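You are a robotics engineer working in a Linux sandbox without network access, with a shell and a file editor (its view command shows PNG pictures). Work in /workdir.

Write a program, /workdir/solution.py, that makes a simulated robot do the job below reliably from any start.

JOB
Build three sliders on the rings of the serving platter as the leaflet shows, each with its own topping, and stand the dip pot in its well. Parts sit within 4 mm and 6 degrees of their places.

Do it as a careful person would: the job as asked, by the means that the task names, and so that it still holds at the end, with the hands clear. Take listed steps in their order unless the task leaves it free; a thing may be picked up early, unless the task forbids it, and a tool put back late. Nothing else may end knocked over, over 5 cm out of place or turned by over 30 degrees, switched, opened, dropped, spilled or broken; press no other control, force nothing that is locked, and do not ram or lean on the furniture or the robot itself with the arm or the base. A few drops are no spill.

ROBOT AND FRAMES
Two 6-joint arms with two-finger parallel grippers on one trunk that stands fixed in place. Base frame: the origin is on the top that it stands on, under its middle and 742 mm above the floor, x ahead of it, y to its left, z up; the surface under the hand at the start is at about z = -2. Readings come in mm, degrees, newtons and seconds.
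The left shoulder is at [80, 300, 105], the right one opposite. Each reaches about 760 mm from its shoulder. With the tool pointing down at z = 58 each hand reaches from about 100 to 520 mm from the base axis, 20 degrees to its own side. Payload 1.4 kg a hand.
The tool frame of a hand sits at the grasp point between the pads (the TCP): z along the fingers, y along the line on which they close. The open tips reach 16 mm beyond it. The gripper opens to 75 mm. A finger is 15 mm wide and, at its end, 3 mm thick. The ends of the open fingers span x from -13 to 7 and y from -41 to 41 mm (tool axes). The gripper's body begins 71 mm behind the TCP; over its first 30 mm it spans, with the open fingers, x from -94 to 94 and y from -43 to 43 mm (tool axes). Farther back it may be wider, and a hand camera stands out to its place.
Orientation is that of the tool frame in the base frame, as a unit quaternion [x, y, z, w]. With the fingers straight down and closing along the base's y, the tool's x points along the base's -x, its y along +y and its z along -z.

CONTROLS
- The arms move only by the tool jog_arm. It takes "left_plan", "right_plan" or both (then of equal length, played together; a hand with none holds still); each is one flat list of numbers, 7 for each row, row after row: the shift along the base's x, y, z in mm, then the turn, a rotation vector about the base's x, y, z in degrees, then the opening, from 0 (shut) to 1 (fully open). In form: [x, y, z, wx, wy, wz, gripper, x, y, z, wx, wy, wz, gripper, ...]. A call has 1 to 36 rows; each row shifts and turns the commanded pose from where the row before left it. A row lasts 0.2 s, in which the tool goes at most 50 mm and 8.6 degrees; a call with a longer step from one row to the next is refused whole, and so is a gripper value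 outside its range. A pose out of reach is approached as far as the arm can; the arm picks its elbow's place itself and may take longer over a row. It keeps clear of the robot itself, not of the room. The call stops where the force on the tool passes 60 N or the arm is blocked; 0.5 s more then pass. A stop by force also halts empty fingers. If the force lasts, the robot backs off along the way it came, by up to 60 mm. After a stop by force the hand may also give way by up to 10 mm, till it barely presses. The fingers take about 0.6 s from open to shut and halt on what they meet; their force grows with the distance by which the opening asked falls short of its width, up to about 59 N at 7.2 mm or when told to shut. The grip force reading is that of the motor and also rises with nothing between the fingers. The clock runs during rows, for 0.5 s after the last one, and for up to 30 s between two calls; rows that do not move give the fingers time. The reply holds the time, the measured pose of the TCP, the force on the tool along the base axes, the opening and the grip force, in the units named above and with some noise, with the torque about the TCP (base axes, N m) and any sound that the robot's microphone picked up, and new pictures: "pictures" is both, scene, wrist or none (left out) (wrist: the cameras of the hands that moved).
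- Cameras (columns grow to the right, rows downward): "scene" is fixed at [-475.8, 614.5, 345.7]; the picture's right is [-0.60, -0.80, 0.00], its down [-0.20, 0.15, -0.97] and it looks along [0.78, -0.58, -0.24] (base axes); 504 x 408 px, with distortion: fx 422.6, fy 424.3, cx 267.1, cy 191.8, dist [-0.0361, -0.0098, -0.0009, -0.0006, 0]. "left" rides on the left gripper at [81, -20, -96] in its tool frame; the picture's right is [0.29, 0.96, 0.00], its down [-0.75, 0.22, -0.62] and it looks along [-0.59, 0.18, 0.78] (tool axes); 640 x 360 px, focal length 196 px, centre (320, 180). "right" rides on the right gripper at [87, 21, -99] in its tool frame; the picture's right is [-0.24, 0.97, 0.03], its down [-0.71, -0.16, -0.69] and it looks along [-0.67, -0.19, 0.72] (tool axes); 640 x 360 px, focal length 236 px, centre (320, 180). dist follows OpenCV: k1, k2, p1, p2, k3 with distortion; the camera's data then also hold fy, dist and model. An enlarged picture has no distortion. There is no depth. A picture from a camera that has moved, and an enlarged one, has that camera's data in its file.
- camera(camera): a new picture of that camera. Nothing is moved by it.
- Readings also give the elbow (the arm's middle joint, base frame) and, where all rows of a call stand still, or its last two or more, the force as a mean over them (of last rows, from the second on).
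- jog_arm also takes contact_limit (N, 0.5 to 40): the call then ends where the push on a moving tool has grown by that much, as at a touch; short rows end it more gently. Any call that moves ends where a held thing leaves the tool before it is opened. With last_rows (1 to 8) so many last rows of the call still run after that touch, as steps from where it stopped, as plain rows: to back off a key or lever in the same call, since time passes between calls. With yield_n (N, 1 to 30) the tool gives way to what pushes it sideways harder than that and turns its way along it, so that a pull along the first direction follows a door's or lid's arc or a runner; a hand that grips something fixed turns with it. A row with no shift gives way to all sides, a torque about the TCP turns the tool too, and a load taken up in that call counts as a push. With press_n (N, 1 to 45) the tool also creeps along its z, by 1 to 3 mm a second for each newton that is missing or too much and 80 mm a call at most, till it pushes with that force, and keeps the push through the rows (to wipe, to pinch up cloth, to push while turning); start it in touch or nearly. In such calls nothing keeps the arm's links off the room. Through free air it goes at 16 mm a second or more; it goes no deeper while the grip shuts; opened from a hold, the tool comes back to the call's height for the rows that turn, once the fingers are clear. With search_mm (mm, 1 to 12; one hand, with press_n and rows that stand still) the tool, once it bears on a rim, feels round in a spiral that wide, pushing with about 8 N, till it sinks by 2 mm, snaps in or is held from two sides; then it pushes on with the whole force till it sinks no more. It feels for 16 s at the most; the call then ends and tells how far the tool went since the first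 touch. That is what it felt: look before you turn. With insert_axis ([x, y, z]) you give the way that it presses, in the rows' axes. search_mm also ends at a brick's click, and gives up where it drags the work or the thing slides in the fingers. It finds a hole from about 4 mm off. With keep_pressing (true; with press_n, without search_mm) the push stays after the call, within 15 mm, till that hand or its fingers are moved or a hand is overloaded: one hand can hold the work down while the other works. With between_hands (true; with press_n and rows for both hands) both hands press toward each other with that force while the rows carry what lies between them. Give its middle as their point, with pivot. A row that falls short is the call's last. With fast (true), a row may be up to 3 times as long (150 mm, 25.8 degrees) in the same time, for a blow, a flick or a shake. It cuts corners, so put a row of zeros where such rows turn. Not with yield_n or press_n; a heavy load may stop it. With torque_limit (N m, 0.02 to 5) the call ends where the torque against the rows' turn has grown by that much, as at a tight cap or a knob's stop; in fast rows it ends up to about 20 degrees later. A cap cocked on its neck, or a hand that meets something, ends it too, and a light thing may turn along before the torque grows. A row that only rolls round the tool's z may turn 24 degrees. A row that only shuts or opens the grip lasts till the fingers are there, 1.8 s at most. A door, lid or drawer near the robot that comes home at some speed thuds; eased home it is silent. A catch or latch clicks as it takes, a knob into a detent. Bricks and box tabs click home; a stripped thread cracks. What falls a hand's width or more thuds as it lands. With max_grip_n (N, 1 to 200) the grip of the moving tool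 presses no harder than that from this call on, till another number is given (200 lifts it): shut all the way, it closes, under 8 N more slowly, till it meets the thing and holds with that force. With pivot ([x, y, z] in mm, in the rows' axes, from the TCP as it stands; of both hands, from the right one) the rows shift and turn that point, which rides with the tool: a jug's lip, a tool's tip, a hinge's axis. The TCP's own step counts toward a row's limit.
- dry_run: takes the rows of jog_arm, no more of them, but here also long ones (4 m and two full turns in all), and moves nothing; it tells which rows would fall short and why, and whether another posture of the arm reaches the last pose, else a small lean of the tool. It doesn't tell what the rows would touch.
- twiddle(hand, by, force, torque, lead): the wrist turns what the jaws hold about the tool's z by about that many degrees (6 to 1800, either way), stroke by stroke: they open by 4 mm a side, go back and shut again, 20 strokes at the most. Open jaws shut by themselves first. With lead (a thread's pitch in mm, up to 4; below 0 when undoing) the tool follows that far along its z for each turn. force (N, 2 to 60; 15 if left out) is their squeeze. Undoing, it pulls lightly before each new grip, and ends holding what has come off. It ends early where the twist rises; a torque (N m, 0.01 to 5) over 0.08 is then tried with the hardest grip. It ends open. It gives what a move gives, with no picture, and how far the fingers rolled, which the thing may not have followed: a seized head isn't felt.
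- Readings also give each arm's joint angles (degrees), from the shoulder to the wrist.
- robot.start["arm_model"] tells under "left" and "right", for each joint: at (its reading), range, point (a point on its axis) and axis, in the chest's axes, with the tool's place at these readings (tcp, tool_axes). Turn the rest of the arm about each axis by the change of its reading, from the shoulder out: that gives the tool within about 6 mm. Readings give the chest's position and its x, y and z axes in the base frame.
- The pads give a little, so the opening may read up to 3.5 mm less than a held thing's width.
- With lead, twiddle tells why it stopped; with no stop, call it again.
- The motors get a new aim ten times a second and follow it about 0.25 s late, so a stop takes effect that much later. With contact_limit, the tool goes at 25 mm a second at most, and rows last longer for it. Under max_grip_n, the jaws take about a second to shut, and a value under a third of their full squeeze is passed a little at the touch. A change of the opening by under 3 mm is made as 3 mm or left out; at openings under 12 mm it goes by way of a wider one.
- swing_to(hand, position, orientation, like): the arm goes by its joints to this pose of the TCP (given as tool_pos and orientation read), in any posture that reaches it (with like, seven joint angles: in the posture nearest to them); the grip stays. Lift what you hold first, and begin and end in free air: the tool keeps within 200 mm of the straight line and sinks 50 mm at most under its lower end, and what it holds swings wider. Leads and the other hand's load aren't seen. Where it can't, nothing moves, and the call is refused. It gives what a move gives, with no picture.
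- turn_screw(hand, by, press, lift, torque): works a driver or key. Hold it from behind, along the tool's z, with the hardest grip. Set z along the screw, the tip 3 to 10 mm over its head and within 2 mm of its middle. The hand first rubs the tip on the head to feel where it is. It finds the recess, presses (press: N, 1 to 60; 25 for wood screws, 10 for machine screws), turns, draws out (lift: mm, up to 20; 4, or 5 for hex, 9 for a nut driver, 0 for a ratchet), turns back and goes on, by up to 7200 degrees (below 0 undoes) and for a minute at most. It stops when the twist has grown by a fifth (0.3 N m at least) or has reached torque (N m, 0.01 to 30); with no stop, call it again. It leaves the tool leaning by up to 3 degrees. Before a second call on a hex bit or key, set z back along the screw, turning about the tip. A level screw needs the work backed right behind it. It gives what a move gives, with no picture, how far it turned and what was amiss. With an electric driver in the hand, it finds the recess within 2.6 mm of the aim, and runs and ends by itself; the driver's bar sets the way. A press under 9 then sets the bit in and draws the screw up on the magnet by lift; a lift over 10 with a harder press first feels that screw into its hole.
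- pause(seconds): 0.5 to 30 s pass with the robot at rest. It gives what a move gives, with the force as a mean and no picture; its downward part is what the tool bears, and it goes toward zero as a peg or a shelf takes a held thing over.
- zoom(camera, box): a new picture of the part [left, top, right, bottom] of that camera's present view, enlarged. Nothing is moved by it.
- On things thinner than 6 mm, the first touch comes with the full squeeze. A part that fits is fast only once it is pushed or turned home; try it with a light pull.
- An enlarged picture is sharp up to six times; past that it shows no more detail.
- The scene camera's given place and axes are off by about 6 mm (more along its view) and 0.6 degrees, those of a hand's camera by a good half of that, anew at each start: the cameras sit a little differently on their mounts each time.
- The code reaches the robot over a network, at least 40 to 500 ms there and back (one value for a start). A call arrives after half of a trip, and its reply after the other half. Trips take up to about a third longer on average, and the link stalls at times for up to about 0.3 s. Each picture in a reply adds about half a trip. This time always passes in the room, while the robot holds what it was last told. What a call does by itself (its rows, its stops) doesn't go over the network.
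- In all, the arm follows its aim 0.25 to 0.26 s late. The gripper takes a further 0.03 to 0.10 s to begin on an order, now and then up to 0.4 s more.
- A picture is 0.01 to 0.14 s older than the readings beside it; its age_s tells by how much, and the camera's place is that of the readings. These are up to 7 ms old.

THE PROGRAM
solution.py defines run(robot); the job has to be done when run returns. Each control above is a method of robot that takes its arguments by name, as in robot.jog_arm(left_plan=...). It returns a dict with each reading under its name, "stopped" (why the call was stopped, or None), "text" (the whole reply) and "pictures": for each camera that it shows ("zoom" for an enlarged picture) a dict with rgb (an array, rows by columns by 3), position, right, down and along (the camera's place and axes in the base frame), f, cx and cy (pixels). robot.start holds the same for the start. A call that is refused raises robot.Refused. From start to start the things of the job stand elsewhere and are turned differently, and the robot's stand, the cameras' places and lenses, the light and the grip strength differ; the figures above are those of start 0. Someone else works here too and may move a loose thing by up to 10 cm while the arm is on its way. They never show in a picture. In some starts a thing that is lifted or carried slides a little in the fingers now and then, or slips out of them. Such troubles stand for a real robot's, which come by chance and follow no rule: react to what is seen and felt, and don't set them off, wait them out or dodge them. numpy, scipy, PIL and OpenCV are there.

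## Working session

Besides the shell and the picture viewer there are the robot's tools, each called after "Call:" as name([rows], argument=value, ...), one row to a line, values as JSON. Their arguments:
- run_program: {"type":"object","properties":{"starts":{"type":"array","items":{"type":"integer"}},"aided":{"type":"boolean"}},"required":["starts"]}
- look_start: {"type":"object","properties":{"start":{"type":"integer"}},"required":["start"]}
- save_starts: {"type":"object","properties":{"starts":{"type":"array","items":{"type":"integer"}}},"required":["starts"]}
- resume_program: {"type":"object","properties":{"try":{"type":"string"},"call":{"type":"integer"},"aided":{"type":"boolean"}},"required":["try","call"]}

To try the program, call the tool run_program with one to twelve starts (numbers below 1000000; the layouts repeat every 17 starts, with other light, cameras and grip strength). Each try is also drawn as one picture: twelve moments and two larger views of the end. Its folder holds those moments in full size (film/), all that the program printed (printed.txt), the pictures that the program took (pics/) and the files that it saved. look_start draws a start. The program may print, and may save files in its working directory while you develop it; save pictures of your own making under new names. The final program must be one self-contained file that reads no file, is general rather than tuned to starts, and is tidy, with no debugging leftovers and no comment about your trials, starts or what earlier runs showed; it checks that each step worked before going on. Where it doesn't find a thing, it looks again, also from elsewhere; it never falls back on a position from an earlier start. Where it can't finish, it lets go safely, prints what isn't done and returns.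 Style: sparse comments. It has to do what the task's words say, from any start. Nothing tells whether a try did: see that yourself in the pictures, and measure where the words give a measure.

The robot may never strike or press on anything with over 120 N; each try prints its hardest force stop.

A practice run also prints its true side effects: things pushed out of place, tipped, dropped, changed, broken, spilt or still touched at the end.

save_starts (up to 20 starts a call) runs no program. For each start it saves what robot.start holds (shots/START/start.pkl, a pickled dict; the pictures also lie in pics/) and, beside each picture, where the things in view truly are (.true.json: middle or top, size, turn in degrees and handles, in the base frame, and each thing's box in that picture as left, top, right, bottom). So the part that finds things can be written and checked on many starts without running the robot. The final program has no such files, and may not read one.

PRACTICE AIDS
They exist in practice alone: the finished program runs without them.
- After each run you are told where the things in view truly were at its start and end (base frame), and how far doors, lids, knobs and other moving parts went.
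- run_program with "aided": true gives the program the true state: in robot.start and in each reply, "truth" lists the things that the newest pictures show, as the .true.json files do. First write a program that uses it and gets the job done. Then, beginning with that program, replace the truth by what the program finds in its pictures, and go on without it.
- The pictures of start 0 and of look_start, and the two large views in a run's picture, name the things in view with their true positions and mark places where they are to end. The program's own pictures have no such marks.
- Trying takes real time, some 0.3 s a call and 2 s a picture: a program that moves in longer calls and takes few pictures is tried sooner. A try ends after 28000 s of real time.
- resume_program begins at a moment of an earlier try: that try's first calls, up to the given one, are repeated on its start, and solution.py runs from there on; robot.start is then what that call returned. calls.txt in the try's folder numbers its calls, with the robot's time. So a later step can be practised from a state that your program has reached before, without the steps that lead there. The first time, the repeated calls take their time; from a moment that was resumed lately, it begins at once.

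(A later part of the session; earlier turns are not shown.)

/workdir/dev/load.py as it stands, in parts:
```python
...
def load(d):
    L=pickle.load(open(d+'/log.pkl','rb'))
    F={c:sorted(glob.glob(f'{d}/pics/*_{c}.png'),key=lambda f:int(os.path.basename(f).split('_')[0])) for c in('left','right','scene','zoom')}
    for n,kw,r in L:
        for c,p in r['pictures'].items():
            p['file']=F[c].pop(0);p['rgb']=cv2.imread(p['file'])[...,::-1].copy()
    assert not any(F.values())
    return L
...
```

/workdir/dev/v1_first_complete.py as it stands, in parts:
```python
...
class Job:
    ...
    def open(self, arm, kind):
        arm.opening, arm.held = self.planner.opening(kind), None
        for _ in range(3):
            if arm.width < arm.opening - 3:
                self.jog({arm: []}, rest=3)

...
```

```bash
cd /workdir/dev; cat src/e_plan.py src/f_job.py; cat mk.sh ed.py
```

```text
TILTS = (0, 10, 20, 28)
TIP_HEIGHT = {'dip pot': 17., 'bottom bun': 3.5, 'patty': 3.}


def hand_points(arm, width):
    """Points on the fingers, the gripper's body, the wrist and the camera, in the tool frame."""
    points = []
    for side in (-1, 1):
        sections = finger(width, side)
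        rings = np.concatenate([np.linspace(a, b, 7) for a, b in zip(sections[:4], sections[1:])])
        points.append(np.linspace(rings[:, [0, 3]], rings[:, [1, 2]], 5).reshape(-1, 3))
    points.append(list(product((-125, -90), (-40, 0, 40), (-150,))))
    points.append(arm.eye + np.array(list(product((-15, 0, 15), (-15, 0, 15), (-35, -18, 0)))) @ arm.eye_axes.T)
    return np.vstack(points)


def headroom(arm):
    """The room to keep under the hand: more under a tall part, which may slide down in the fingers."""
    return max(13, 0.7 * HEIGHT[arm.held.part.kind] + 4) if arm.held else 13


class Planner:
    """Chooses how to hold a part, and how high to travel, so that the hand touches nothing else."""

    def __init__(self, scene):
        self.scene = scene

    def opening(self, kind):
        return min(75., 2 * RADIUS[kind] * self.scene.size + 12)

    def obstacles(self, X, ignore=None):
        """For each thing, how far the points are outside its footprint, and the height of its top."""
        scene = self.scene
        for part in scene.parts:
            if part is not ignore:
                yield apart(X, part.p) - RADIUS[part.kind] * scene.size, scene.top(part)
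        if scene.platter:
            yield scene.outside(X), scene.platter.p[2]
        for middle, R, half in scene.trays:
            yield abs((abs((X - middle) @ R) - half)[..., :2].max(-1)) - 3, scene.common[0] + TRAY_RIM

    def clearance(self, X, foot, ignore):
        gaps = [np.maximum(outside, X[:, 2] - top).min() for outside, top in self.obstacles(X, ignore)
                if top > foot[2] + 2]
        # The leaflet leans back from somewhere behind the work.
        leaflet = max(440, foot[0] + 50) + 0.52 * (X[:, 2] - self.scene.common[0]) - X[:, 0]
        return min(gaps + [leaflet.min()])

    def grip_pose(self, kind, foot, axes, yaw, tilt):
        R = attitude(yaw, tilt)
        offset = -R @ [-2 + 0.07 * tilt, 0, 14]
        offset[2] = TIP_HEIGHT.get(kind, 2.5) - (finger(0, 1)[0] @ R[2]).min()
        return foot + axes @ offset, axes @ R

    def approach(self, arm, part, foot, axes, tilt, height, avoid=()):
        """The best way for this arm to hold the part at this place: its cost and its yaw."""
        bearing, points, options = arm.bearing(foot), hand_points(arm, self.opening(part.kind)), []
        posts = [np.zeros(3)] + [other.base + other.errors[14:17] for other in self.scene.arms]
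        girth = np.where(points[:, 0] > 40, 54, 76)
        for turn in range(-100, 101, 10) if apart(foot, arm.base) < 620 else ():
            p, R = self.grip_pose(part.kind, foot, axes, bearing + turn, tilt)
            X = p + points @ R.T
            gap, room = self.clearance(X, foot, part), min((apart(X, post) - girth).min() for post in posts)
            if gap > -3 and room > 0:
                cost = (turn / 45) ** 2 + max(0, 8 - gap) ** 2 / 3 + max(0, 25 - room) ** 2 / 100
                cost += sum(20 * (abs(bearing + turn - yaw) < 35) for other, yaw in avoid if other is arm)
                options.append((cost, bearing + turn, p, R))
        for cost, yaw, p, R in sorted(options, key=lambda o: o[0]):
            ends = p, p + max(height - foot[2], 0) * UP
            if all(arm.joints(e, R)[1] > -15 for e in ends) and all(arm.reading_for(e, R)[2] > 2.5 for e in ends):
                return cost, yaw
        return np.inf, None

    def direct(self, part, source, axes, target, avoid=()):
        """The best single carry."""
        height = max([self.scene.top(p) for p in self.scene.parts] + [source[2], target[2]]) + 14
        best = SimpleNamespace(cost=np.inf)
        for tilt, arm in product(TILTS, self.scene.arms):
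            cost = (tilt / 14) ** 2
            if cost < best.cost:
                place_cost = self.approach(arm, part, target, np.eye(3), tilt, height)[0]
                if cost + place_cost < best.cost:
                    pick_cost, yaw = self.approach(arm, part, source, axes, tilt, height, avoid)
                    if cost + place_cost + pick_cost < best.cost:
                        best = SimpleNamespace(cost=cost + place_cost + pick_cost, part=part, arm=arm, tilt=tilt,
                                               yaw=yaw, stop=None)
        return best

    def route(self, part, target, avoid):
        """The next carry: to the target, or to a free place on the platter from which the other arm goes on."""
        scene, axes = self.scene, lean(part.R[:, 2])
        best = self.direct(part, part.p, axes, target, avoid)
        for x in (-112, 116, -65, -25):
            stop = np.array([x, 45., 0])
            spot = scene.spot(stop)
            if best.cost > 6 and all(apart(p.p, spot) > 64 * scene.size for p in scene.parts):
                first = self.direct(part, part.p, axes, spot, avoid)
                first.cost += 6 + self.direct(part, spot, np.eye(3), target).cost
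                if first.cost < best.cost:
                    best, first.stop = first, stop
        return best

    def travel_height(self, arm, p, R):
        """The least height of the tool at which it can swing over to this pose."""
        points = hand_points(arm, max(arm.width, arm.opening))[::3]
        if arm.held:
            points = np.vstack([points, arm.held.p + self.scene.size * CLOUD[arm.held.part.kind][::5] @ arm.held.R.T])
        X = np.vstack([at * [1, 1, 0] + points @ axes.T for at, axes in sweep(arm, *arm.pose(), p, R, 40)])
        floor = np.full(len(X), self.scene.common[0] + TRAY_RIM)
        for outside, top in self.obstacles(X):
            floor = np.where(outside < 12, np.maximum(floor, top), floor)
        return (floor - X[:, 2]).max() + headroom(arm)


def sweep(arm, p0, R0, p1, R1, n):
    """Poses of an eased move that goes round the arm's base."""
    def polar(p, R):
        bearing = arm.bearing(p) * DEG
        turn = np.angle((R[1, 1] - 1j * R[0, 1]) / np.exp(1j * bearing))
        return np.array([bearing, apart(p, arm.base), p[2], bearing + turn])

    a, b = polar(p0, R0), polar(p1, R1)
    tip, poses = rotvec(rot((a[3] - b[3]) * UP) @ R1 @ R0.T), []
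    for t in (1 - np.cos(np.linspace(0, np.pi, n + 1))) / 2:
        bearing, reach, z, yaw = a + t * (b - a)
        # Close to the base the camera needs room to pass.
        turning = min(t, 1 - t) * abs(b[3] - b[0] - a[3] + a[0]) / (20 * DEG)
        reach += max(0, 175 - reach) * min(1, turning)
        poses.append((arm.base + rot(bearing * UP) @ [reach, 0, z], rot((yaw - a[3]) * UP) @ rot(t * tip) @ R0))
    return poses


SURVEY = [(25, 290, 140), (15, 160, 145), (-45, 160, 145), (-25, 290, 140)]
SEARCH = [(0, 220, 140), (-50, 280, 140), (-70, 220, 140), (-40, 340, 135), (-15, 340, 135), (40, 220, 140),
          (-20, 160, 145), (20, 340, 135), (-65, 350, 135), (-90, 200, 140)]
PARKED = (35, 180, 145)
SQUEEZE = {'dip pot': 9., 'bottom bun': 1.5, 'tomato': 1.5, 'top bun': 1.5}


class Job:
    def __init__(self, robot):
        self.robot = robot
        self.arms = [Arm(name, robot.start) for name in ('left', 'right')]
        self.scene = Scene(self.arms)
        self.planner = Planner(self.scene)
        self.active, self.served = self.arms[0], {}

    # Moving

    def jog(self, steps, rest=1, **options):
        plans = {arm.name + '_plan': [float(v) for row in rows + [[0] * 6] * rest for v in (*row, arm.opening / 75)]
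                 for arm, rows in steps.items()}
        reply = self.robot.jog_arm(**plans, **options)
        for arm in self.arms:
            arm.read(reply)
            arm.last_view = None
        if reply['stopped'] or any('reach' in k or 'sound' in k for k in reply): print('   !!', reply['stopped'], [(k, v) for k, v in reply.items() if 'reach' in k or 'sound' in k])  #D
        return reply

    def move(self, goals, stride=42., **options):
        """Moves hands to true poses, by at most stride mm a row."""
        ends = {arm: arm.reading_within_reach(*pose) for arm, pose in goals.items()}
        for n in range(1, 35):
            steps = {}
            for arm, end in ends.items():
                poses = sweep(arm, arm.p, arm.R, *end, n)
                steps[arm] = [np.r_[q - p, rotvec(S @ R.T) / DEG] for (p, R), (q, S) in zip(poses, poses[1:])]
            if all(norm(row[:3]) <= stride and norm(row[3:]) <= 8.4 for rows in steps.values() for row in rows):
                return self.jog(steps, **options)
        self.move({arm: sweep(arm, *arm.pose(), *pose, 2)[1] for arm, pose in goals.items()}, stride)
        return self.move(goals, stride, **options)

    def settle(self, arm, point, target, across, above):
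        """Steps a point of the hand down to just above a target. Single rows are the arm's most exact moves."""
        for _ in range(14):
            p, R = arm.pose()
            miss = target - p - R @ point
            gap, off = -miss[2], norm(miss[:2])
            print('      settle', -miss)  #D
            if arm.held and not self.holding(arm):
                break
            if gap < above and off < (across if gap > 0 else 1.6 * across):
                return True
            height = max(gap / 2 - 1, 0.6 * above) + 0.7 * min(off, 2)
            shift = np.r_[miss[:2], min(height - gap, 0)] if gap > 0 else 2.5 * UP
            self.jog({arm: [arm.nudge(shift / max(1, norm(shift) / 8))]}, rest=0)
        return False

    def travel(self, arm, p, R):
        """Up, over and down to a pose. False if the held part is lost on the way."""
        start_p, start_R = arm.pose()
        height = self.planner.travel_height(arm, p, R)
        legs = [(np.r_[p[:2], max(height, p[2])], R)]
        if start_p[2] < height - 3:
            legs.insert(0, (np.r_[start_p[:2], height + 2], start_R))
        if p[2] < height - 3:
            legs.append((p, R))
        for pose in legs:
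            for _ in range(3):
                self.move({arm: pose}, 28. if arm.held else 42.)
                print('      travel', pose[0], arm.pose()[0] - pose[0], arm.width)  #D
                if arm.held and not self.holding(arm):
                    return False
                if norm(arm.pose()[0] - pose[0]) < 8:
                    break
        return True

    def park(self, arm):
        p, R = arm.station(*PARKED)
        if norm(arm.pose()[0] - p) > 30:
            self.travel(arm, p, R)

    def make_room(self, arm):
        self.park(self.arms[arm is self.arms[0]])
        self.active = arm

    # Looking

    def close_up(self, arm, point):
        """An enlarged picture round a point of the tool frame."""
        view = View(self.robot.start['pictures'][arm.name])
        view.p, view.R = arm.eye, arm.eye_axes
        half = np.array([16, 9]) * round(view.f / 26)
        middle = np.clip(view.project(point), half, view.cover.shape[::-1] - half).astype(int)
        return self.robot.zoom(camera=arm.name, box=np.r_[middle - half, middle + half].tolist())['pictures']['zoom']

    def look(self, arm):
        """Takes a picture and brings the map up to date with it."""
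        scene = self.scene
        view = scene.add(arm, self.robot.camera(camera=arm.name)['pictures'][arm.name])
        view.absent = scene.update(view, scene.landmarks())
        print('   look', len(scene.views), [t.kind[:3] for t in view.seen], 'absent', [t.kind for t in view.absent], view.slack[:3], round(scene.size, 4))  #D
        for part in view.absent:
            if part in scene.parts and (found := scene.discover(view, [part.kind])):
                print('   moved', part.kind, part.p, found.p)  #D
                scene.parts[scene.parts.index(part)] = found
        for old in scene.views[:-1]:
            old.image = old.cover = None
        return view

    def inspect(self, arm, part):
        """Measures a part in a close view. False if it has moved; one that is not there goes off the map."""
        scene, before, (p, R) = self.scene, part.p, arm.pose()
        if part not in scene.parts:
            return False
        view = scene.add(arm, self.close_up(arm, (part.p + HEIGHT[part.kind] / 2 * UP - p) @ R))
        if part.rest is None and part.kind != 'dip pot':
            scene.find_rest(view, part)
        scene.update(view, [part])
        print('   inspect', len(scene.views), part.kind, part in view.seen, part.p - before, view.slack[:3])  #D
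        if part not in view.seen:
            scene.parts.remove(part)
        elif part.kind == 'dip pot' and scene.sighted(view, view.seen[part])[1][2, 2] < np.cos(4.5 * DEG):
            part.rest = None
            scene.adjust()
        return part in view.seen and apart(part.p, before) < 10

    def calibrate_cameras(self):
        views = {arm: [] for arm in self.arms}
        for station in reversed(SURVEY):
            self.move({arm: arm.station(*station) for arm in self.arms}, rest=2)
            for arm in self.arms:
                view = View(self.close_up(arm, TIPS))
                view.p, view.R = arm.stated_eye, arm.eye_axes
                views[arm].append(view)
        for arm in self.arms:
            shift, score = fingertips(views[arm], arm.width)
            print('   tips', arm.name, shift, round(score, 2))  #D
            if score < 0.25:
                raise Unfinished(f'the {arm.name} camera does not show the fingertips')
            arm.eye = arm.stated_eye + shift

    def survey(self):
        scene = self.scene
        self.calibrate_cameras()
        for arm in self.arms:
            scene.add(arm, self.robot.start['pictures'][arm.name])
            arm.opening = 0.
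        for station in SURVEY:
            reply = self.move({arm: arm.station(*station) for arm in self.arms}, rest=2, pictures='wrist')
            for arm in self.arms:
                scene.add(arm, reply['pictures'][arm.name])
        stations = list(SEARCH)
        while True:
            self.move({arm: arm.station(*PARKED) for arm in self.arms})
            missing = scene.take_stock()
            print('stock', missing, scene.common[:3], scene.size)  #D
            if not missing:
                return scene.find_trays()
            if not stations:
                raise Unfinished('not found: ' + ', '.join(missing))
            for arm in self.arms:
                for station in stations[:3]:
                    reply = self.move({arm: arm.station(*station)}, rest=2, pictures='wrist')
                    scene.add(arm, reply['pictures'][arm.name])
                self.move({arm: arm.station(*PARKED)})
            del stations[:3]

    def viewpoints(self, arms):
        """Takes pictures from above where the first hand is, then from ever farther away."""
        p, R = arms[0].pose()
        stops = [(arm, arm.station(*station)) for arm in arms for station in SURVEY + SEARCH]
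        stops.sort(key=lambda stop: apart(stop[1][0], p) + 100 * (stop[0] is not arms[0]))
        for arm, pose in [(arms[0], (np.r_[p[:2], 135], R))] + stops:
            self.make_room(arm)
            self.travel(arm, *pose)
            yield self.look(arm)

    def search_parts(self):
        scene = self.scene
        for view in self.viewpoints(self.arms if self.active is self.arms[0] else self.arms[::-1]):
            while scene.missing() and (found := scene.discover(view, scene.missing())):
                print('   found', found.kind, found.p, found.R[:, 2])  #D
                scene.parts.append(found)
                # What it may have knocked against is inspected again.
                self.served = {part: step for part, step in self.served.items()
                               if scene.covered(part) or apart(part.p, found.p) > 80}
            if not scene.missing():
                return
        raise Unfinished('not found again: ' + ', '.join(scene.missing()))

    def search_platter(self, arm):
        scene = self.scene
        for view in self.viewpoints([arm]):
            if scene.platter not in view.seen and not self.served:
                rings = [found.p for found, _ in scene.detect(view, ['ring'], scene.level(ON_TRAY))]
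                scene.platter = scene.find_platter(rings, [view]) or scene.platter
                scene.update(view, [scene.platter])
            print('   platter search', scene.platter.p, scene.platter in view.seen)  #D
            if scene.platter in view.seen:
                return
        raise Unfinished('the platter is not found again')

    # Handling

    def holding(self, arm):
        return -17 < arm.width - 2 * RADIUS[arm.held.part.kind] * self.scene.size < 5

    def release(self, arm):
        """Opens the fingers and lifts them clear of the part."""
        kind = arm.held.part.kind
        arm.opening, arm.held = self.planner.opening(kind), None
        for _ in range(4):
            if arm.width < arm.opening - 3:
                self.jog({arm: []}, rest=3)
        self.rise(arm, HEIGHT[kind] + 16)

    def rise(self, arm, by):
        p, R = arm.pose()
        for _ in range(3):
            if arm.pose()[0][2] < p[2] + by - 6:
                self.move({arm: (p + by * UP, R)}, 12.)

    def see_held(self, arm):
        """How far the held part seems to be from where it was in the hand, and its axes. None if it is not seen."""
        held = arm.held
        view = self.scene.add(arm, self.close_up(arm, held.p + HEIGHT[held.part.kind] / 2 * held.R[:, 2]))
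        self.scene.update(view, [])  #D
        p, R = view.hand_p + view.hand_R @ (held.p + held.bias), view.hand_R @ held.R
        fits = [fit(view, held.part.kind, p, R, held.size, *freedom) for freedom in ((3., 0.2), (12., 10.))]
        fits = [found for found in fits if confirmed(view, found)]
        if not fits:
            print('   held part not seen', arm.width)  #D
            return None
        found = fits[0] if fits[0].match > fits[-1].match - 0.1 else fits[-1]
        print('   held', held.p, 'raw', (found.p - p) @ view.hand_R, rotvec(view.hand_R.T @ found.R @ inv(held.R)) / DEG, [round(float(f.match), 2) for f in fits], arm.width)  #D
        return (found.p - p) @ view.hand_R, view.hand_R.T @ found.R

    def follow_slide(self, arm):
        """Notes where the part has slid to in the fingers. False if it has left them."""
        held = arm.held
        if self.holding(arm) and (seen := self.see_held(arm)):
            ray = (held.p - arm.eye) / norm(held.p - arm.eye)
            if np.hypot(norm(np.cross(seen[0], ray)), seen[0] @ ray / 4) > 1.3:
                held.p, held.R = held.p + seen[0], seen[1]
                print('   slid')  #D
        return self.holding(arm)

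    def grip_pose(self, plan, above):
        part = plan.part
        axes = lean(part.R[:, 2]) if part.R[2, 2] < np.cos(5 * DEG) else np.eye(3)
        p, R = self.planner.grip_pose(part.kind, part.p, axes, plan.yaw, plan.tilt)
        return p + above * axes[:, 2], R

    def hover(self, plan):
        """Brings the open fingers over the part. False if it has moved away."""
        arm, part = plan.arm, plan.part
        over = HEIGHT[part.kind] * self.scene.size - TIP_HEIGHT.get(part.kind, 2.5)
        self.make_room(arm)
        arm.opening = self.planner.opening(part.kind)
        self.travel(arm, *self.grip_pose(plan, max(over + 16, 36)))
        self.look(arm)
        return self.inspect(arm, part)

    def pick(self, plan):
        """Takes up the part that the hand hovers over. False if it is not held afterwards."""
        scene, arm, part = self.scene, plan.arm, plan.part
        over = HEIGHT[part.kind] * scene.size - TIP_HEIGHT.get(part.kind, 2.5)
        self.move({arm: self.grip_pose(plan, over + 6)}, 15.)
        if not self.inspect(arm, part):
            return False
        p, R = self.grip_pose(plan, over + 1)
        self.settle(arm, TIPS, p + R @ TIPS, 2.2, 9.)
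        self.move({arm: self.grip_pose(plan, 4.)}, 15.)
        if not self.inspect(arm, part):
            return False
        p, R = self.grip_pose(plan, -1.2)
        if not self.settle(arm, TIPS, p + R @ TIPS, 1.6, 2.2):
            return False
        arm.opening, across = 0., 2 * RADIUS[part.kind] * scene.size
        for _ in range(2):
            self.jog({arm: []}, rest=4, max_grip_n=SQUEEZE.get(part.kind, 3.))
        print('   width', part.kind, round(arm.width - across, 1))  #D
        scene.parts.remove(part)
        (p, R), squash = arm.pose(), np.diag([1, min(1, (arm.width + 1) / across), 1])
        arm.held = SimpleNamespace(part=part, size=scene.size, p=(part.p - p) @ R * [1, 0, 1], R=squash @ R.T @ part.R,
                                   bias=np.zeros(3), taken_at=(p, R))
        if self.holding(arm):
            if seen := self.see_held(arm):
                arm.held.bias = seen[0]
            self.rise(arm, 20)
        if not self.follow_slide(arm):
            self.release(arm)
        return arm.held is not None

    def put_back(self, arm):
        held, (p, R) = arm.held, arm.held.taken_at
        if self.travel(arm, held.part.p - R @ held.p + 20 * UP, R):
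            self.settle(arm, held.p, held.part.p, 2., 2.8)
        self.release(arm)

    def put(self, plan, point):
        """Sets the held part down at a point of the platter's frame. Gives the part if it is seen there."""
        scene, arm, held = self.scene, plan.arm, plan.arm.held
        spot, brim = scene.spot(point), max(-point[2], 0) * scene.size
        yaw = self.planner.approach(arm, plan.part, spot, np.eye(3), plan.tilt, spot[2] + 14)[1]
        if yaw is None:
            return self.put_back(arm)

        def goal(above):
            R = attitude(yaw, plan.tilt)
            R = lean(np.cross(*(R @ held.R).T[:2])).T @ R
            return scene.spot(point) + (brim + above) * UP - R @ held.p, R

        if not self.travel(arm, *goal(headroom(arm) + 5)):
            return self.release(arm)
        platter = scene.platter
        if platter in self.look(arm).absent:
            self.search_platter(arm)
            if scene.platter is not platter:
                return self.put(plan, point)
            self.travel(arm, *goal(headroom(arm) + 5))
        if self.follow_slide(arm):
            self.move({arm: goal(8)}, 15.)
            self.look(arm)
        if self.follow_slide(arm):
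            if brim:
                self.settle(arm, held.p, scene.spot(point) + brim * UP, 0.6, 3.)
            self.settle(arm, held.p, scene.spot(point), 1., 2.8)
        self.release(arm)
        part = Thing(plan.part.kind, scene.spot(point), np.eye(3), on_platter(point[2]))
        scene.parts.append(part)
        self.look(arm)
        return part if self.inspect(arm, part) else None

    # The job

    def sits(self, part, point, tolerance):
        spot = self.scene.spot(point)
        return apart(part.p, spot) < tolerance and abs(part.p[2] - spot[2]) < 4 and part.R[2, 2] > np.cos(3.5 * DEG)

    def choose(self, kind, point, avoid):
        """Plans the next carry. Strays go first, and before them one that is in the way."""
        scene, spot = self.scene, self.scene.spot(point)
        loose = [part for part in scene.parts if part.kind == kind and part not in self.served]
        loose = [part for part in loose if apart(part.p, spot) < 62] or loose
        plan = min((self.planner.route(part, spot, avoid) for part in loose),
                   key=lambda plan: plan.cost - 50 * (plan.part.rest is not ON_TRAY))
        if plan.cost == np.inf:
            raise Unfinished(f'there is no way to carry the {kind} to its place')
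        print('PLAN', kind, point, plan.arm.name, plan.part.p, 'tilt', plan.tilt, 'turn', round(plan.yaw - plan.arm.bearing(plan.part.p)), 'cost', round(plan.cost, 1), plan.stop)  #D
        return plan

    def serve(self, step):
        """Brings a part to its place on the platter, again and again until it is seen there."""
        scene, (kind, point) = self.scene, STEPS[step]
        avoid, tolerance = [], 3.5 if kind == 'dip pot' else 2.3
        for _ in range(10):
            if scene.missing():
                self.search_parts()
            plan = self.choose(kind, point, avoid)
            if not self.hover(plan):
                continue
            part = plan.part
            if not self.sits(part, point, tolerance - 0.5):
                if not self.pick(plan):
                    avoid += [(plan.arm, plan.yaw)] * (part in scene.parts)
                    continue
                part = self.put(plan, point if plan.stop is None else plan.stop)
            print('   placed', kind, part and ((part.p - scene.spot(point)) @ scene.platter.R, scene.sighted(scene.views[-1], scene.views[-1].seen[part])[1][:2, 2] / DEG))  #D
            if part and self.sits(part, point, tolerance):
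                self.served[part] = step
                return
            tolerance = min(tolerance + 0.25, 3.5)
        raise Unfinished(f'the {kind} does not come to lie in its place')

    def undone(self):
        return [step for step in range(len(STEPS)) if step not in self.served.values()]

    def build(self):
        scene = self.scene

        def urgency(step):
            """Layer by layer, and in a layer the farthest ring first, so that little is carried over fresh stacks."""
            layer = (step + 2) // 3
            sources = [part.p for part in scene.parts if part.kind in KIT[3 * layer - 2:3 * layer + 1] and part not in self.served]
            return layer, -sum(apart(scene.spot(STEPS[step][1]), p) for p in sources)

        self.survey()
        for _ in range(3 * len(STEPS)):
            if not self.undone():
                return
            self.serve(min(self.undone(), key=urgency))
        raise Unfinished('the parts do not stay in their places')

    def withdraw(self):
        for arm in self.arms:
            if arm.held:
                self.put_back(arm)
            self.park(arm)


def run(robot):
    job = Job(robot)
    try:
        job.build()
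        print('The platter is complete.')
    except (Unfinished, robot.Refused) as reason:
        print(f'Stopped: {reason}. Not in place:', ', '.join(KIT[step] for step in job.undone()))
    try:
        job.withdraw()
    except (Unfinished, robot.Refused) as reason:
        print(f'The hands are not clear: {reason}.')
#!/bin/sh
# mk.sh -> solution.py with debug lines and logger; mk.sh final -> clean file
cd /workdir
if [ "$1" = final ]; then cat dev/src/*.py | grep -v '#D$' > solution.py; else cat dev/src/*.py dev/logger.py > solution.py; fi
python3 -c "import ast;ast.parse(open('solution.py').read())"
def sub(f,a,b,n=1):
    f='/workdir/dev/src/'+[x for x in __import__('os').listdir('/workdir/dev/src') if x.startswith(f)][0]
    s=open(f).read();assert s.count(a)>=1,(f,a);assert n==0 or s.count(a)==1,(f,a,s.count(a));open(f,'w').write(s.replace(a,b))
```

```bash
cd /workdir/dev; cat logger.py ev.py pl2.py pl3.py lg.sh seg.sh; cat t32.py
```

```text
# ---- development logger ----
import pickle as _pk, traceback as _tb
_LOG = []
np.set_printoptions(precision=1, suppress=True, linewidth=200)
_run = run
class _Spy:
    def __init__(s, r):
        s._r = r; s.start = r.start; s.Refused = r.Refused; s._keep('start', {}, r.start)
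    def _keep(s, n, kw, r):
        d = dict(r); d['pictures'] = {c: {a: b for a, b in p.items() if a != 'rgb'} for c, p in r.get('pictures', {}).items()}
        _LOG.append((n, kw, d))
    def __getattr__(s, n):
        f = getattr(s._r, n)
        def g(**kw):
            try: r = f(**kw)
            except s.Refused as e:
                _LOG.append((n, kw, {'refused': str(e), 'pictures': {}})); raise
            s._keep(n, kw, r); return r
        return g
_SNAP = []
_update = Scene.update
def _upd(self, view, things):
    pre = (view.p, view.R, [(t.kind, t.p, t.R) for t in self.parts])
    r = _update(self, view, things); h = view.arm.held
    _SNAP.append(dict(n=len(self.views), call=len(_LOG) - 1, arm=view.arm.name, p=view.p, R=view.R, hand_p=view.hand_p, hand_R=view.hand_R, width=view.width, common=self.common.copy(), pre=pre,
        parts=[(t.kind, t.p, t.R, t.rest, t in view.seen) for t in self.parts], platter=(self.platter.p, self.platter.R), held=h and (h.part.kind, h.p, h.R, h.size)))
    return r
Scene.update = _upd
def run(robot):
    import contextlib
    with open('out.txt', 'w') as f, contextlib.redirect_stdout(f):
        try: _run(_Spy(robot))
        except Exception: print(_tb.format_exc())
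    _pk.dump(_SNAP, open('snap.pkl', 'wb'))
    _pk.dump(_LOG, open('log.pkl', 'wb'))
    print([l for l in open('out.txt').read().split('\n') if l[:1] not in (' ', '')][-1][:120])
import sys,pickle,numpy as np,re,glob
np.set_printoptions(precision=1,suppress=True,linewidth=200)
for d in sys.argv[1:]:
    o=open(d+'/out.txt').read();L=pickle.load(open(d+'/log.pkl','rb'))
    c=lambda w:o.count(w)
    print(d.split('/')[-1],'|',[l for l in o.split('\n') if l[:1] not in(' ','')][-1][:70],'| plans',c('PLAN'),'stock',c('stock'),'moved',c('moved'),'found',c('found '),'shift',c('shifted'),'!!',c('!!'),'notseen',c('not seen'),'t',[r['time'] for _,_,r in L if 'time' in r][-1])
    T=None
    for n,kw,r in L:
        if r['pictures'] and r.get('truth') and any(t['name'].startswith('serv') for t in r['truth']):T=r['truth']
    if not T:continue
    P=[t for t in T if t['name'].startswith('serv')][0];s=P['size'][0]/300;a=np.radians(P['yaw']);R=np.array([[np.cos(a),-np.sin(a)],[np.sin(a),np.cos(a)]])
    G=np.array([[-98,-32],[0,-32],[98,-32],[49,45]])*s;out=[[],[],[],[]]
    for t in sorted([t for t in T if 'centre' in t],key=lambda t:t['centre'][2]):
        if t['name'].split()[-1] in('bun','patty','slice','pot'):
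            e=np.linalg.norm((np.array(t['centre'][:2])-P['centre'][:2])@R-G,axis=1)
            if e.min()<30:out[e.argmin()].append(f"{t['name'][:3]} {e.min():.1f}"+(f"/{t['tilt']}°" if t['tilt'] else ''))
    print('     ',' | '.join(' '.join(x) for x in out))
# per placement: true and measured error in the hand's frame (x toward camera)
import sys,pickle,numpy as np,collections
from pl import plat,NM
from numpy.linalg import norm
np.set_printoptions(precision=1,suppress=True,linewidth=200)
acc=collections.defaultdict(list);V='-v' in sys.argv
for d in [a for a in sys.argv[1:] if a!='-v']:
    L=pickle.load(open(d+'/log.pkl','rb'));SN=pickle.load(open(d+'/snap.pkl','rb'));G,s=plat(L[0][2]['truth']);out=[]
    for i,sn in enumerate(SN[:-2]):
        a=SN[i+2]
        if sn['held'] and not SN[i+1]['held'] and L[a['call']][0]=='zoom':
            kind=sn['held'][0];k=np.argmin(norm(G-sn['hand_p'][:2],axis=1));g=G[k];y=sn['hand_R'][:2,1];y=y/norm(y);A=np.array([[-y[1],y[0]],y])
            t=min([t for t in L[a['call']][2]['truth'] if t['name']==NM[kind]],key=lambda t:norm(t['centre'][:2]-g),default=None)
            if not t or norm(t['centre'][:2]-g)>25 or a['parts'][-1][0]!=kind:continue
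            spot=a['platter'][0]+a['common'][2]*a['platter'][1]@[*[[-97,-32],[0,-32],[97,-32],[48.4,44]][k],0]
            e,m=A@(t['centre'][:2]-g),A@(a['parts'][-1][1]-spot)[:2];acc[kind].append(np.r_[e,m,m-e])
            out.append('%d %s %.1f,%.1f(%.1f,%.1f)%s'%(sn['n'],kind[:3],*e,*m,' t%d'%t['tilt'] if t['tilt'] else ''))
    if V:print(d[5:],'; '.join(out))
for k,v in acc.items():print('%-10s %2d true/meas/diff mean'%(k,len(v)),np.mean(v,0),'sd',np.std(v,0),'max %.1f'%norm(np.array(v)[:,:2],axis=1).max())
# stack heights and post-check error after fitting the truth's rounding
import sys,pickle,numpy as np,collections
from pl import plat,NM
from numpy.linalg import norm
from scipy.optimize import lsq_linear
np.set_printoptions(precision=2,suppress=True,linewidth=200)
Z=collections.defaultdict(list);D=collections.defaultdict(list);TR=collections.defaultdict(list);SZ=collections.defaultdict(list)
for d in sys.argv[1:]:
    L=pickle.load(open(d+'/log.pkl','rb'));SN=pickle.load(open(d+'/snap.pkl','rb'));T0=L[0][2]['truth'];G,s=plat(T0);P=[t for t in T0 if t['name'].startswith('serv')][0];rows=[]
    for t in T0:
        if t['name'] in NM.values():TR[t['name']].append((t['centre'][2]-P['centre'][2]+9*s-3.8)/s);SZ[t['name']].append(np.array(t['size'])/s)
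    for i,sn in enumerate(SN[:-2]):
        a=SN[i+2]
        if sn['held'] and not SN[i+1]['held'] and L[a['call']][0]=='zoom':
            kind=sn['held'][0];k=np.argmin(norm(G-sn['hand_p'][:2],axis=1));g=G[k];y=sn['hand_R'][:2,1];y=y/norm(y);A=np.array([[-y[1],y[0]],y])
            t=min([t for t in L[a['call']][2]['truth'] if t['name']==NM[kind]],key=lambda t:norm(t['centre'][:2]-g),default=None)
            if not t or norm(t['centre'][:2]-g)>25 or a['parts'][-1][0]!=kind:continue
            spot=a['platter'][0]+a['common'][2]*a['platter'][1]@[*[[-97,-32],[0,-32],[97,-32],[48.4,44]][k],0]
            e,m=(t['centre'][:2]-g),(a['parts'][-1][1]-spot)[:2]
            if norm(m)>25:continue
            Z[kind+(str(k==2) if kind=='top bun' else '')].append((t['centre'][2]-P['centre'][2])/s-9);r=g-P['centre'][:2]
            rows.append((kind,A,e,m,np.array([[1,0,-r[1]*np.pi/180,r[0]/300],[0,1,r[0]*np.pi/180,r[1]/300]])))
    J=np.vstack([r[4] for r in rows]);b=np.concatenate([r[3]-r[2] for r in rows])
    x=lsq_linear(np.vstack([J/.6,np.eye(4)/.5]),np.r_[b/.6,0,0,0,0],(-.5,.5)).x
    R=np.array([r[1]@(r[3]-r[2]-r[4]@x) for r in rows])
    print(d[5:],'size %.3f'%(SN[-1]['common'][2]/s),x,'mean',R.mean(0),'sd',R.std(0),'max',abs(R).max(0))
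    for r,v in zip(rows,R):D[r[0]].append(np.r_[v,r[1]@(r[2]+r[4]@x)])
for k,v in Z.items():print(k,'centre z %.2f +- %.2f'%(np.mean(v),np.std(v)))
for k,v in TR.items():print(k,'on tray centre z %.2f +- %.2f'%(np.mean(v),np.std(v)),np.mean(SZ[k],0))
for k,v in D.items():print('%-10s diff/true mean'%k,np.mean(v,0),'sd',np.std(v,0),'mad sd',1.48*np.median(abs(v-np.median(v,0)),0))
#!/bin/sh
# notable events of runs
for d in "$@"; do echo "== $d"; grep 'PLAN\|placed\|shifted\|moved\|found\|!!\|slid\|not seen\|absent \[.\+\] \[\|platter search\|rest \|inspect.*False\|Stopped\|Error\|stock' $d/out.txt | sed 's/array//g; s/np.float64//g; s/  */ /g' | cut -c1-150 | awk '/^PLAN/{if(n>2||(n>0&&!ok))printf "%s",b; b="";n=0;ok=0; if($0~/None$/&&key==$2$3$4$5$6){printf "%s",last; n=5}; key=$2$3$4$5$6; if($0!~/None$/)n=5} /placed/{ok=1;last=$0"\n"} {b=b $0 "\n";n++} END{if(n>2||!ok)printf "%s",b}'; done
#!/bin/sh
# seg.sh RUN view: the log of the carry that contains this view number
awk -v n="$2" '/^PLAN/{if(f)exit;b=""} {b=b $0 "\n"} ($1=="look"||$1=="inspect")&&$2==n{f=1} END{printf "%s",b}' runs/$1/out.txt | sed 's/array//g; s/np.float64//g; s/  */ /g' | cut -c1-140
import pickle,re,numpy as np,collections
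np.set_printoptions(precision=2,suppress=True,linewidth=200)
V=lambda s:np.array(s.split(),float)
D=collections.defaultdict(list)
for d,n,kind,e,A in pickle.load(open('/tmp/placed.pkl','rb')):
    seg=[s for s in open(d+'/out.txt').read().split('PLAN') if f'inspect {n} ' in s][0]
    raws=[V(m) for m in re.findall(r'raw \[(.*?)\]',seg)];st=V(re.findall(r'settle \[(.*?)\]',seg)[-1]);w=float(re.search(r'width \D+ (-?[\d.]+)',seg).group(1));hp=V(re.search(r'held \[(.*?)\]',seg).group(1))
    if 'slid' in seg:print('slid',d[5:],n,kind,e,[r.round(1).tolist() for r in raws]);continue
    ray=np.array([-.75,.19*(1 if ' left ' in seg else -1),1]);lv=[r-ray*r[2] for r in raws];tilt=int(re.search(r'tilt (\d+)',seg).group(1))
    D[kind].append(np.r_[e-A@st[:2],lv[0][:2],lv[-1][:2],w,hp[0],tilt/10,st[2],np.sign(ray[1])])
for k,v in D.items():
    v=np.array(v);print(k,len(v),'mean',v.mean(0)[:6],'sd',v.std(0)[:6])
    for c,cols in((0,[2]),(0,[2,4,8]),(0,[2,4,6,7,8,9]),(1,[3,5,10])):
        J=np.c_[np.ones(len(v)),v[:,cols]];x=np.linalg.solve(J.T@J+.3*np.eye(J.shape[1]),J.T@v[:,c]);r=v[:,c]-J@x;print('    ','xy'[c],cols,x,'res sd %.2f mad %.2f'%(r.std(),1.48*np.median(abs(r))))
```

```bash
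cd /workdir; ls runs | tail -30; grep -h '!!' runs/02[345]*/out.txt | cut -c1-220 | sort | uniq -c | sort -rn | head -20
```

```text
019_start1
019_start2
019_start3
020_start2
020_start3
020_start4
020_start5
022_start2
022_start4
022_start5
022_start6
022_start7
022_start8
023_start5
024_start2
024_start4
024_start6
024_start7
024_start8
024_start9
025_start0
025_start1
025_start10
025_start11
025_start12
025_start13
025_start14
025_start15
025_start16
025_start3
      3    !! stopped in row 3 (right hand): the held thing left the tool; the commanded pose is now the measured one []
      1    !! stopped in row 3 (left hand): the held thing left the tool; the commanded pose is now the measured one []
      1    !! stopped in row 2 (left hand): the held thing left the tool; the commanded pose is now the measured one []
      1    !! stopped in row 1 (right hand): the held thing left the tool; the commanded pose is now the measured one []
```

```bash
cd /workdir; for f in runs/02[345]*/out.txt; do if grep -q '!!' $f; then echo == $f; grep -B3 -A9 '!!' $f | sed 's/array//g; s/np.float64//g; s/  */ /g' | cut -c1-130 ; fi; done | head -90; cat dev/pl.py | head -20
```

```text
== runs/023_start5/out.txt
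 width pineapple -0.9
 held [-0.2 -0. 19.5] raw [-0.6 -0.4 0.8] [ 0. 0. -0.] [1.0, 1.0] 51.7
 held [-0.2 -0. 19.5] raw [-0. 0.2 0.1] [ 0. 0. -0.] [1.0, 1.0] 51.7
 !! stopped in row 3 (right hand): the held thing left the tool; the commanded pose is now the measured one []
 travel [ 246.8 -159.7 80.7] [-0.5 1.5 1.6] 38.6
 travel [310.6 49.3 83.7] [0.5 0.6 1. ] 0.0
 placed pineapple None
 travel [311.3 48.8 135. ] [ 0.6 0.9 -0.2] 65.1
 look 128 ['pla'] absent [] [-0.2 -0.2 0.1] 0.9668
 travel [208. 17.3 135. ] [-2.6 0.3 -3.3] 65.1
 look 129 ['top', 'pla'] absent [] [-0.6 -0.1 0.3] 0.9661
 travel [320.6 -81.4 135. ] [-1.1 -1.9 -0.8] 65.1
 look 130 ['top', 'top', 'pla'] absent [] [ 0.1 0.4 -0.5] 0.9667
== runs/024_start2/out.txt
 width bottom bun -4.1
 held [-2.7 0. 19.3] raw [ 0.3 0.3 -0.3] [0. 0.1 0. ] [0.96, 0.96] 52.4
 held [-2.7 0. 19.3] raw [0.2 0. 0.1] [0. 0.1 0. ] [0.96, 0.96] 52.4
 !! stopped in row 3 (right hand): the held thing left the tool; the commanded pose is now the measured one []
 travel [ 254.3 -494. 78.4] [-1.1 -0.4 1. ] 39.7
 travel [ 201.4 -206. 76.4] [ 2.7 -1.6 -0. ] 0.0
 placed bottom bun None
 travel [ 202.3 -207. 135. ] [-1.9 -0.3 0. ] 67.9
 look 29 ['pin', 'bot', 'pla'] absent [] [ 0.3 -0.3 -0.1] 0.9759
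 travel [ 173.2 -186.7 145. ] [1.5 3.6 1.7] 67.9
 look 30 ['pin', 'pla'] absent [] [ 0.1 0.1 -0.1] 0.9762
 travel [ 210.5 -245.1 145. ] [-0.5 -1.6 -1.5] 67.9
 look 31 ['pin', 'top', 'pla'] absent [] [ 0.1 0.1 -0.1] 0.9761
== runs/024_start6/out.txt
 travel [147.7 25.8 82.3] [1.1 0.3 0.4] 46.5
 look 101 ['pla'] absent [] [ 0.9 -0.3 -0.2] 1.0047
 held [-1.7 0. 18.2] raw [ 2. -0.4 -1.8] [-0.1 -0.1 -0. ] [0.78, 0.82] 46.5
 !! stopped in row 2 (left hand): the held thing left the tool; the commanded pose is now the measured one []
 look 103 ['pla'] absent [] [0.5 0.2 0.1] 1.0047
 look 104 ['pla'] absent [] [ 0.2 -0.2 -0.1] 1.0048
 inspect 105 tomato True [-5.3 7.5 -0. ] [ 0.2 -0.3 -0.2]
 placed tomato (([-6.3, 6.7, 0. ]), ([-0.2, 0.1]))
PLAN tomato [-97. -32. 30.] right [143.3 32.2 46.1] tilt 0 turn -10 cost 0.1 None
 travel [207.3 403.2 145. ] [ 3.4 -0.5 1.6] 63.7
 travel [142.4 30.4 100.6] [-0.5 1.8 -0.4] 63.6
 look 106 ['pla'] absent [] [-0. 0.2 0. ] 1.0048
 inspect 107 tomato True [ 0.5 -0.9 -0.2] [-0.1 0.3 0.1]
== runs/024_start7/out.txt
 held [-2. -0. 17.5] raw [13.5 1.9 -4.7] [5.2 7.6 0.1] [0.81] 38.0
 slid
 settle [ -7.5 -14. 17.3]
 !! stopped in row 1 (right hand): the held thing left the tool; the commanded pose is now the measured one []
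 settle [ -6.6 -12.6 15.9]
 look 130 ['pla'] absent [] [-0.6 0. -0.2] 0.9725
 inspect 131 tomato True [-0.3 -2.8 -0. ] [-0.6 0. -0.2]
 placed tomato (([ 0.7, -2.7, -0.1]), ([0.1, 0.2]))
PLAN tomato [-97. -32. 30.] right [136.2 28.2 44.4] tilt 0 turn -10 cost 2.0 None
 travel [135.4 26.4 98.9] [-0.7 -0.8 1.4] 61.6
 look 132 ['pla'] absent [] [-0.6 -0.2 -0.3] 0.9724
 inspect 133 tomato True [-0. 0. 0.] [-0.6 -0.2 -0.2]
 inspect 134 tomato True [-0.2 0. -0. ] [ 0.4 -0.1 0.2]
== runs/025_start12/out.txt
 settle [-0.5 -0.2 1.5]
 width patty -0.2
 held [-1.2 0. 18.6] raw [-1.8 0.2 -0.2] [-0. -0. 0.] [0.93, 0.93] 55.2
 !! stopped in row 3 (left hand): the held thing left the tool; the commanded pose is now the measured one []
 held [-1.2 0. 18.6] raw [-4.7 1.4 21. ] [ 2.9 -3. 0.1] [0.98] 44.8
 slid
 travel [310.6 306.8 83.7] [ 2.5 0.6 -2.1] 20.8
 placed patty None
 travel [312.2 306.8 135. ] [-0.8 -0.5 -1.6] 67.2
 look 65 ['top', 'pat', 'pat', 'pla'] absent [] [-0. -0.3 -0.3] 1.0041
 found patty [317.6 308.3 -7.8] [-0. 0. 1.]
PLAN patty [ 97. -32. 16.] left [317.6 308.3 -7.8] tilt 0 turn 0 cost 0.4 None
 travel [315.6 308.2 47.2] [-1.8 -0.3 4.7] 67.2
--
 travel [123.1 88.4 99.1] [ 0.4 -0.9 0.8] 50.4
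 look 168 ['pla'] absent [] [-0.9 0.3 0.2] 1.0042
 held [-0.3 -0. 18.3] raw [-0.3 -0. 0.3] [-0. 0. 0.] [1.0, 0.95] 50.4
 !! stopped in row 3 (right hand): the held thing left the tool; the commanded pose is now the measured one []
 look 170 ['pla'] absent [] [-0.9 0.2 0.2] 1.0042
 held [-0.3 -0. 18.3] raw [ 1.4 -0.2 8.8] [-0. -0. 0.] [0.95, 1.0] 48.4
 slid
 settle [ 0.1 -2.2 -0.2]
 settle [-1. -1.8 1.4]
 settle [-0.2 0.4 2.8]
 settle [-0.2 -0.8 1.8]
 look 172 ['pla'] absent [] [-0.3 0.3 0.2] 1.0042
 inspect 173 top bun True [-1. -1.4 0. ] [-0.3 0.3 0.1]
# pl.py RUN..: per placement: true error in the hand's frame (x toward camera, y closing) before release, after opening, after rising, at the end
import sys,pickle,numpy as np
NM={'bottom bun':'bottom bun','patty':'fried patty','tomato':'tomato slice','onion':'onion slice','pineapple':'pineapple slice','top bun':'sesame top bun','dip pot':'dip pot'}
def plat(T):
    P=[t for t in T if t['name'].startswith('serv')][0];s=P['size'][0]/300;a=np.radians(P['yaw']);R=np.array([[np.cos(a),-np.sin(a)],[np.sin(a),np.cos(a)]])
    return np.array([[-98,-32],[0,-32],[98,-32],[49,45]])*s@R.T+P['centre'][:2],s
if __name__=='__main__':
  for d in sys.argv[1:]:
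    L=pickle.load(open(d+'/log.pkl','rb'));SN=pickle.load(open(d+'/snap.pkl','rb'));G,s=plat(L[0][2]['truth']);print(d,'size ratio %.3f'%(SN[-1]['common'][2]/s))
    for i,sn in enumerate(SN[:-1]):
        if sn['held'] and not SN[i+1]['held']:
            kind=sn['held'][0];g=min(G,key=lambda g:np.linalg.norm(g-sn['hand_p'][:2]));y=sn['hand_R'][:2,1];y=y/np.linalg.norm(y);A=np.array([[-y[1],y[0]],y]);out=[]
            for k in (i,i+1,i+2,-1):
                T=[t for t in L[SN[min(k,len(SN)-1)]['call']][2]['truth'] if t['name']==NM[kind]]
                t=min(T,key=lambda t:np.linalg.norm(t['centre'][:2]-g),default=None)
                out.append('%5.1f %5.1f t%d'%(*(A@(t['centre'][:2]-g)),t['tilt']) if t else '-')
            print('  %3d %-5s %-10s tilt %2.0f'%(sn['n'],sn['arm'],kind,np.degrees(np.arccos(-sn['hand_R'][2,2]))),' | '.join(out))
```

```bash
cd /workdir; dev/seg.sh 024_start7 130 | head -50; python3 - <<'E'
import pickle
L=pickle.load(open('/workdir/runs/024_start7/log.pkl','rb'));SN=pickle.load(open('/workdir/runs/024_start7/snap.pkl','rb'))
for sn in SN:
    if 118<=sn['n']<=131:
        r=L[sn['call']][2];print(sn['n'],sn['hand_p'].round(1),sn['width'],[(t['centre'],t['tilt']) for t in r['truth'] if t['name'].startswith('tomato')])
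E
```

```text
PLAN tomato [-97. -32. 30.] right [139.2 33.7 44.2] tilt 0 turn -10 cost 1.1 None
 travel [138.4 31.9 98.7] [-1.2 0.4 0. ] 61.9
 look 120 ['pla'] absent [] [ 0.6 -0.4 -0.3] 0.9724
 inspect 121 tomato True [-0. -0. 0.] [ 0.6 -0.4 -0.3]
 inspect 122 tomato True [ 0.1 0. -0. ] [-0.4 -0.1 0.1]
 settle [-1. -1.5 8.6]
 inspect 123 tomato True [ 0.1 -0. -0. ] [-0.5 0.1 0.2]
 settle [-0.1 0.3 6.6]
 settle [0.8 0.1 2.2]
 settle [-0.5 -0.4 0.5]
 width tomato -12.2
 held [-2. -0. 17.5] raw [ 0.4 -0. 1.7] [ 3.1 4.2 -0. ] [0.83, 0.93] 38.0
 held [-2. -0. 17.5] raw [-1.7 -0.2 2.3] [0. 0.1 0. ] [0.9, 0.9] 38.0
 travel [135.9 29.3 79.9] [1.3 0.3 1.6] 38.0
 look 126 ['pla'] absent [] [ 0.8 -0.1 -0.2] 0.9723
 held [-2. -0. 17.5] raw [-1.8 -0.2 2.5] [0. 0.1 0. ] [0.89, 0.93] 38.0
 look 128 ['pla'] absent [] [ 1.1 -0.4 0.3] 0.9724
 held [-2. -0. 17.5] raw [13.5 1.9 -4.7] [5.2 7.6 0.1] [0.81] 38.0
 slid
 settle [ -7.5 -14. 17.3]
 !! stopped in row 1 (right hand): the held thing left the tool; the commanded pose is now the measured one []
 settle [ -6.6 -12.6 15.9]
 look 130 ['pla'] absent [] [-0.6 0. -0.2] 0.9725
 inspect 131 tomato True [-0.3 -2.8 -0. ] [-0.6 0. -0.2]
 placed tomato (([ 0.7, -2.7, -0.1]), ([0.1, 0.2]))
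118 [136.8  31.8  88. ] 61.9 [([140.0, 32.0, 47.0], 0)]
119 [136.8  31.8  88. ] 61.9 [([140.0, 32.0, 47.0], 0)]
120 [136.8  32.   99.2] 61.9 [([140.0, 32.0, 47.0], 0)]
121 [136.8  32.   99.2] 61.9 [([140.0, 32.0, 47.0], 0)]
122 [137.7  30.4  80. ] 61.9 [([140.0, 32.0, 47.0], 0)]
123 [138.7  32.2  68.5] 61.9 [([140.0, 32.0, 47.0], 0)]
124 [138.3  32.1  62.1] 38.0 [([140.0, 31.0, 47.0], 0)]
125 [139.1  32.5  77.6] 38.0 [([140.0, 32.0, 62.0], 0)]
126 [137.7  29.3  81.9] 38.0 [([139.0, 29.0, 67.0], 0)]
127 [137.7  29.2  81.9] 38.0 [([139.0, 29.0, 67.0], 0)]
128 [134.8  26.9  74.3] 38.0 [([136.0, 26.0, 47.0], 0)]
129 [134.9  26.9  74.3] 38.0 [([136.0, 26.0, 47.0], 0)]
130 [135.   28.9  95.4] 61.6 [([136.0, 26.0, 47.0], 0)]
131 [135.   28.9  95.5] 61.6 [([136.0, 26.0, 47.0], 0)]
```

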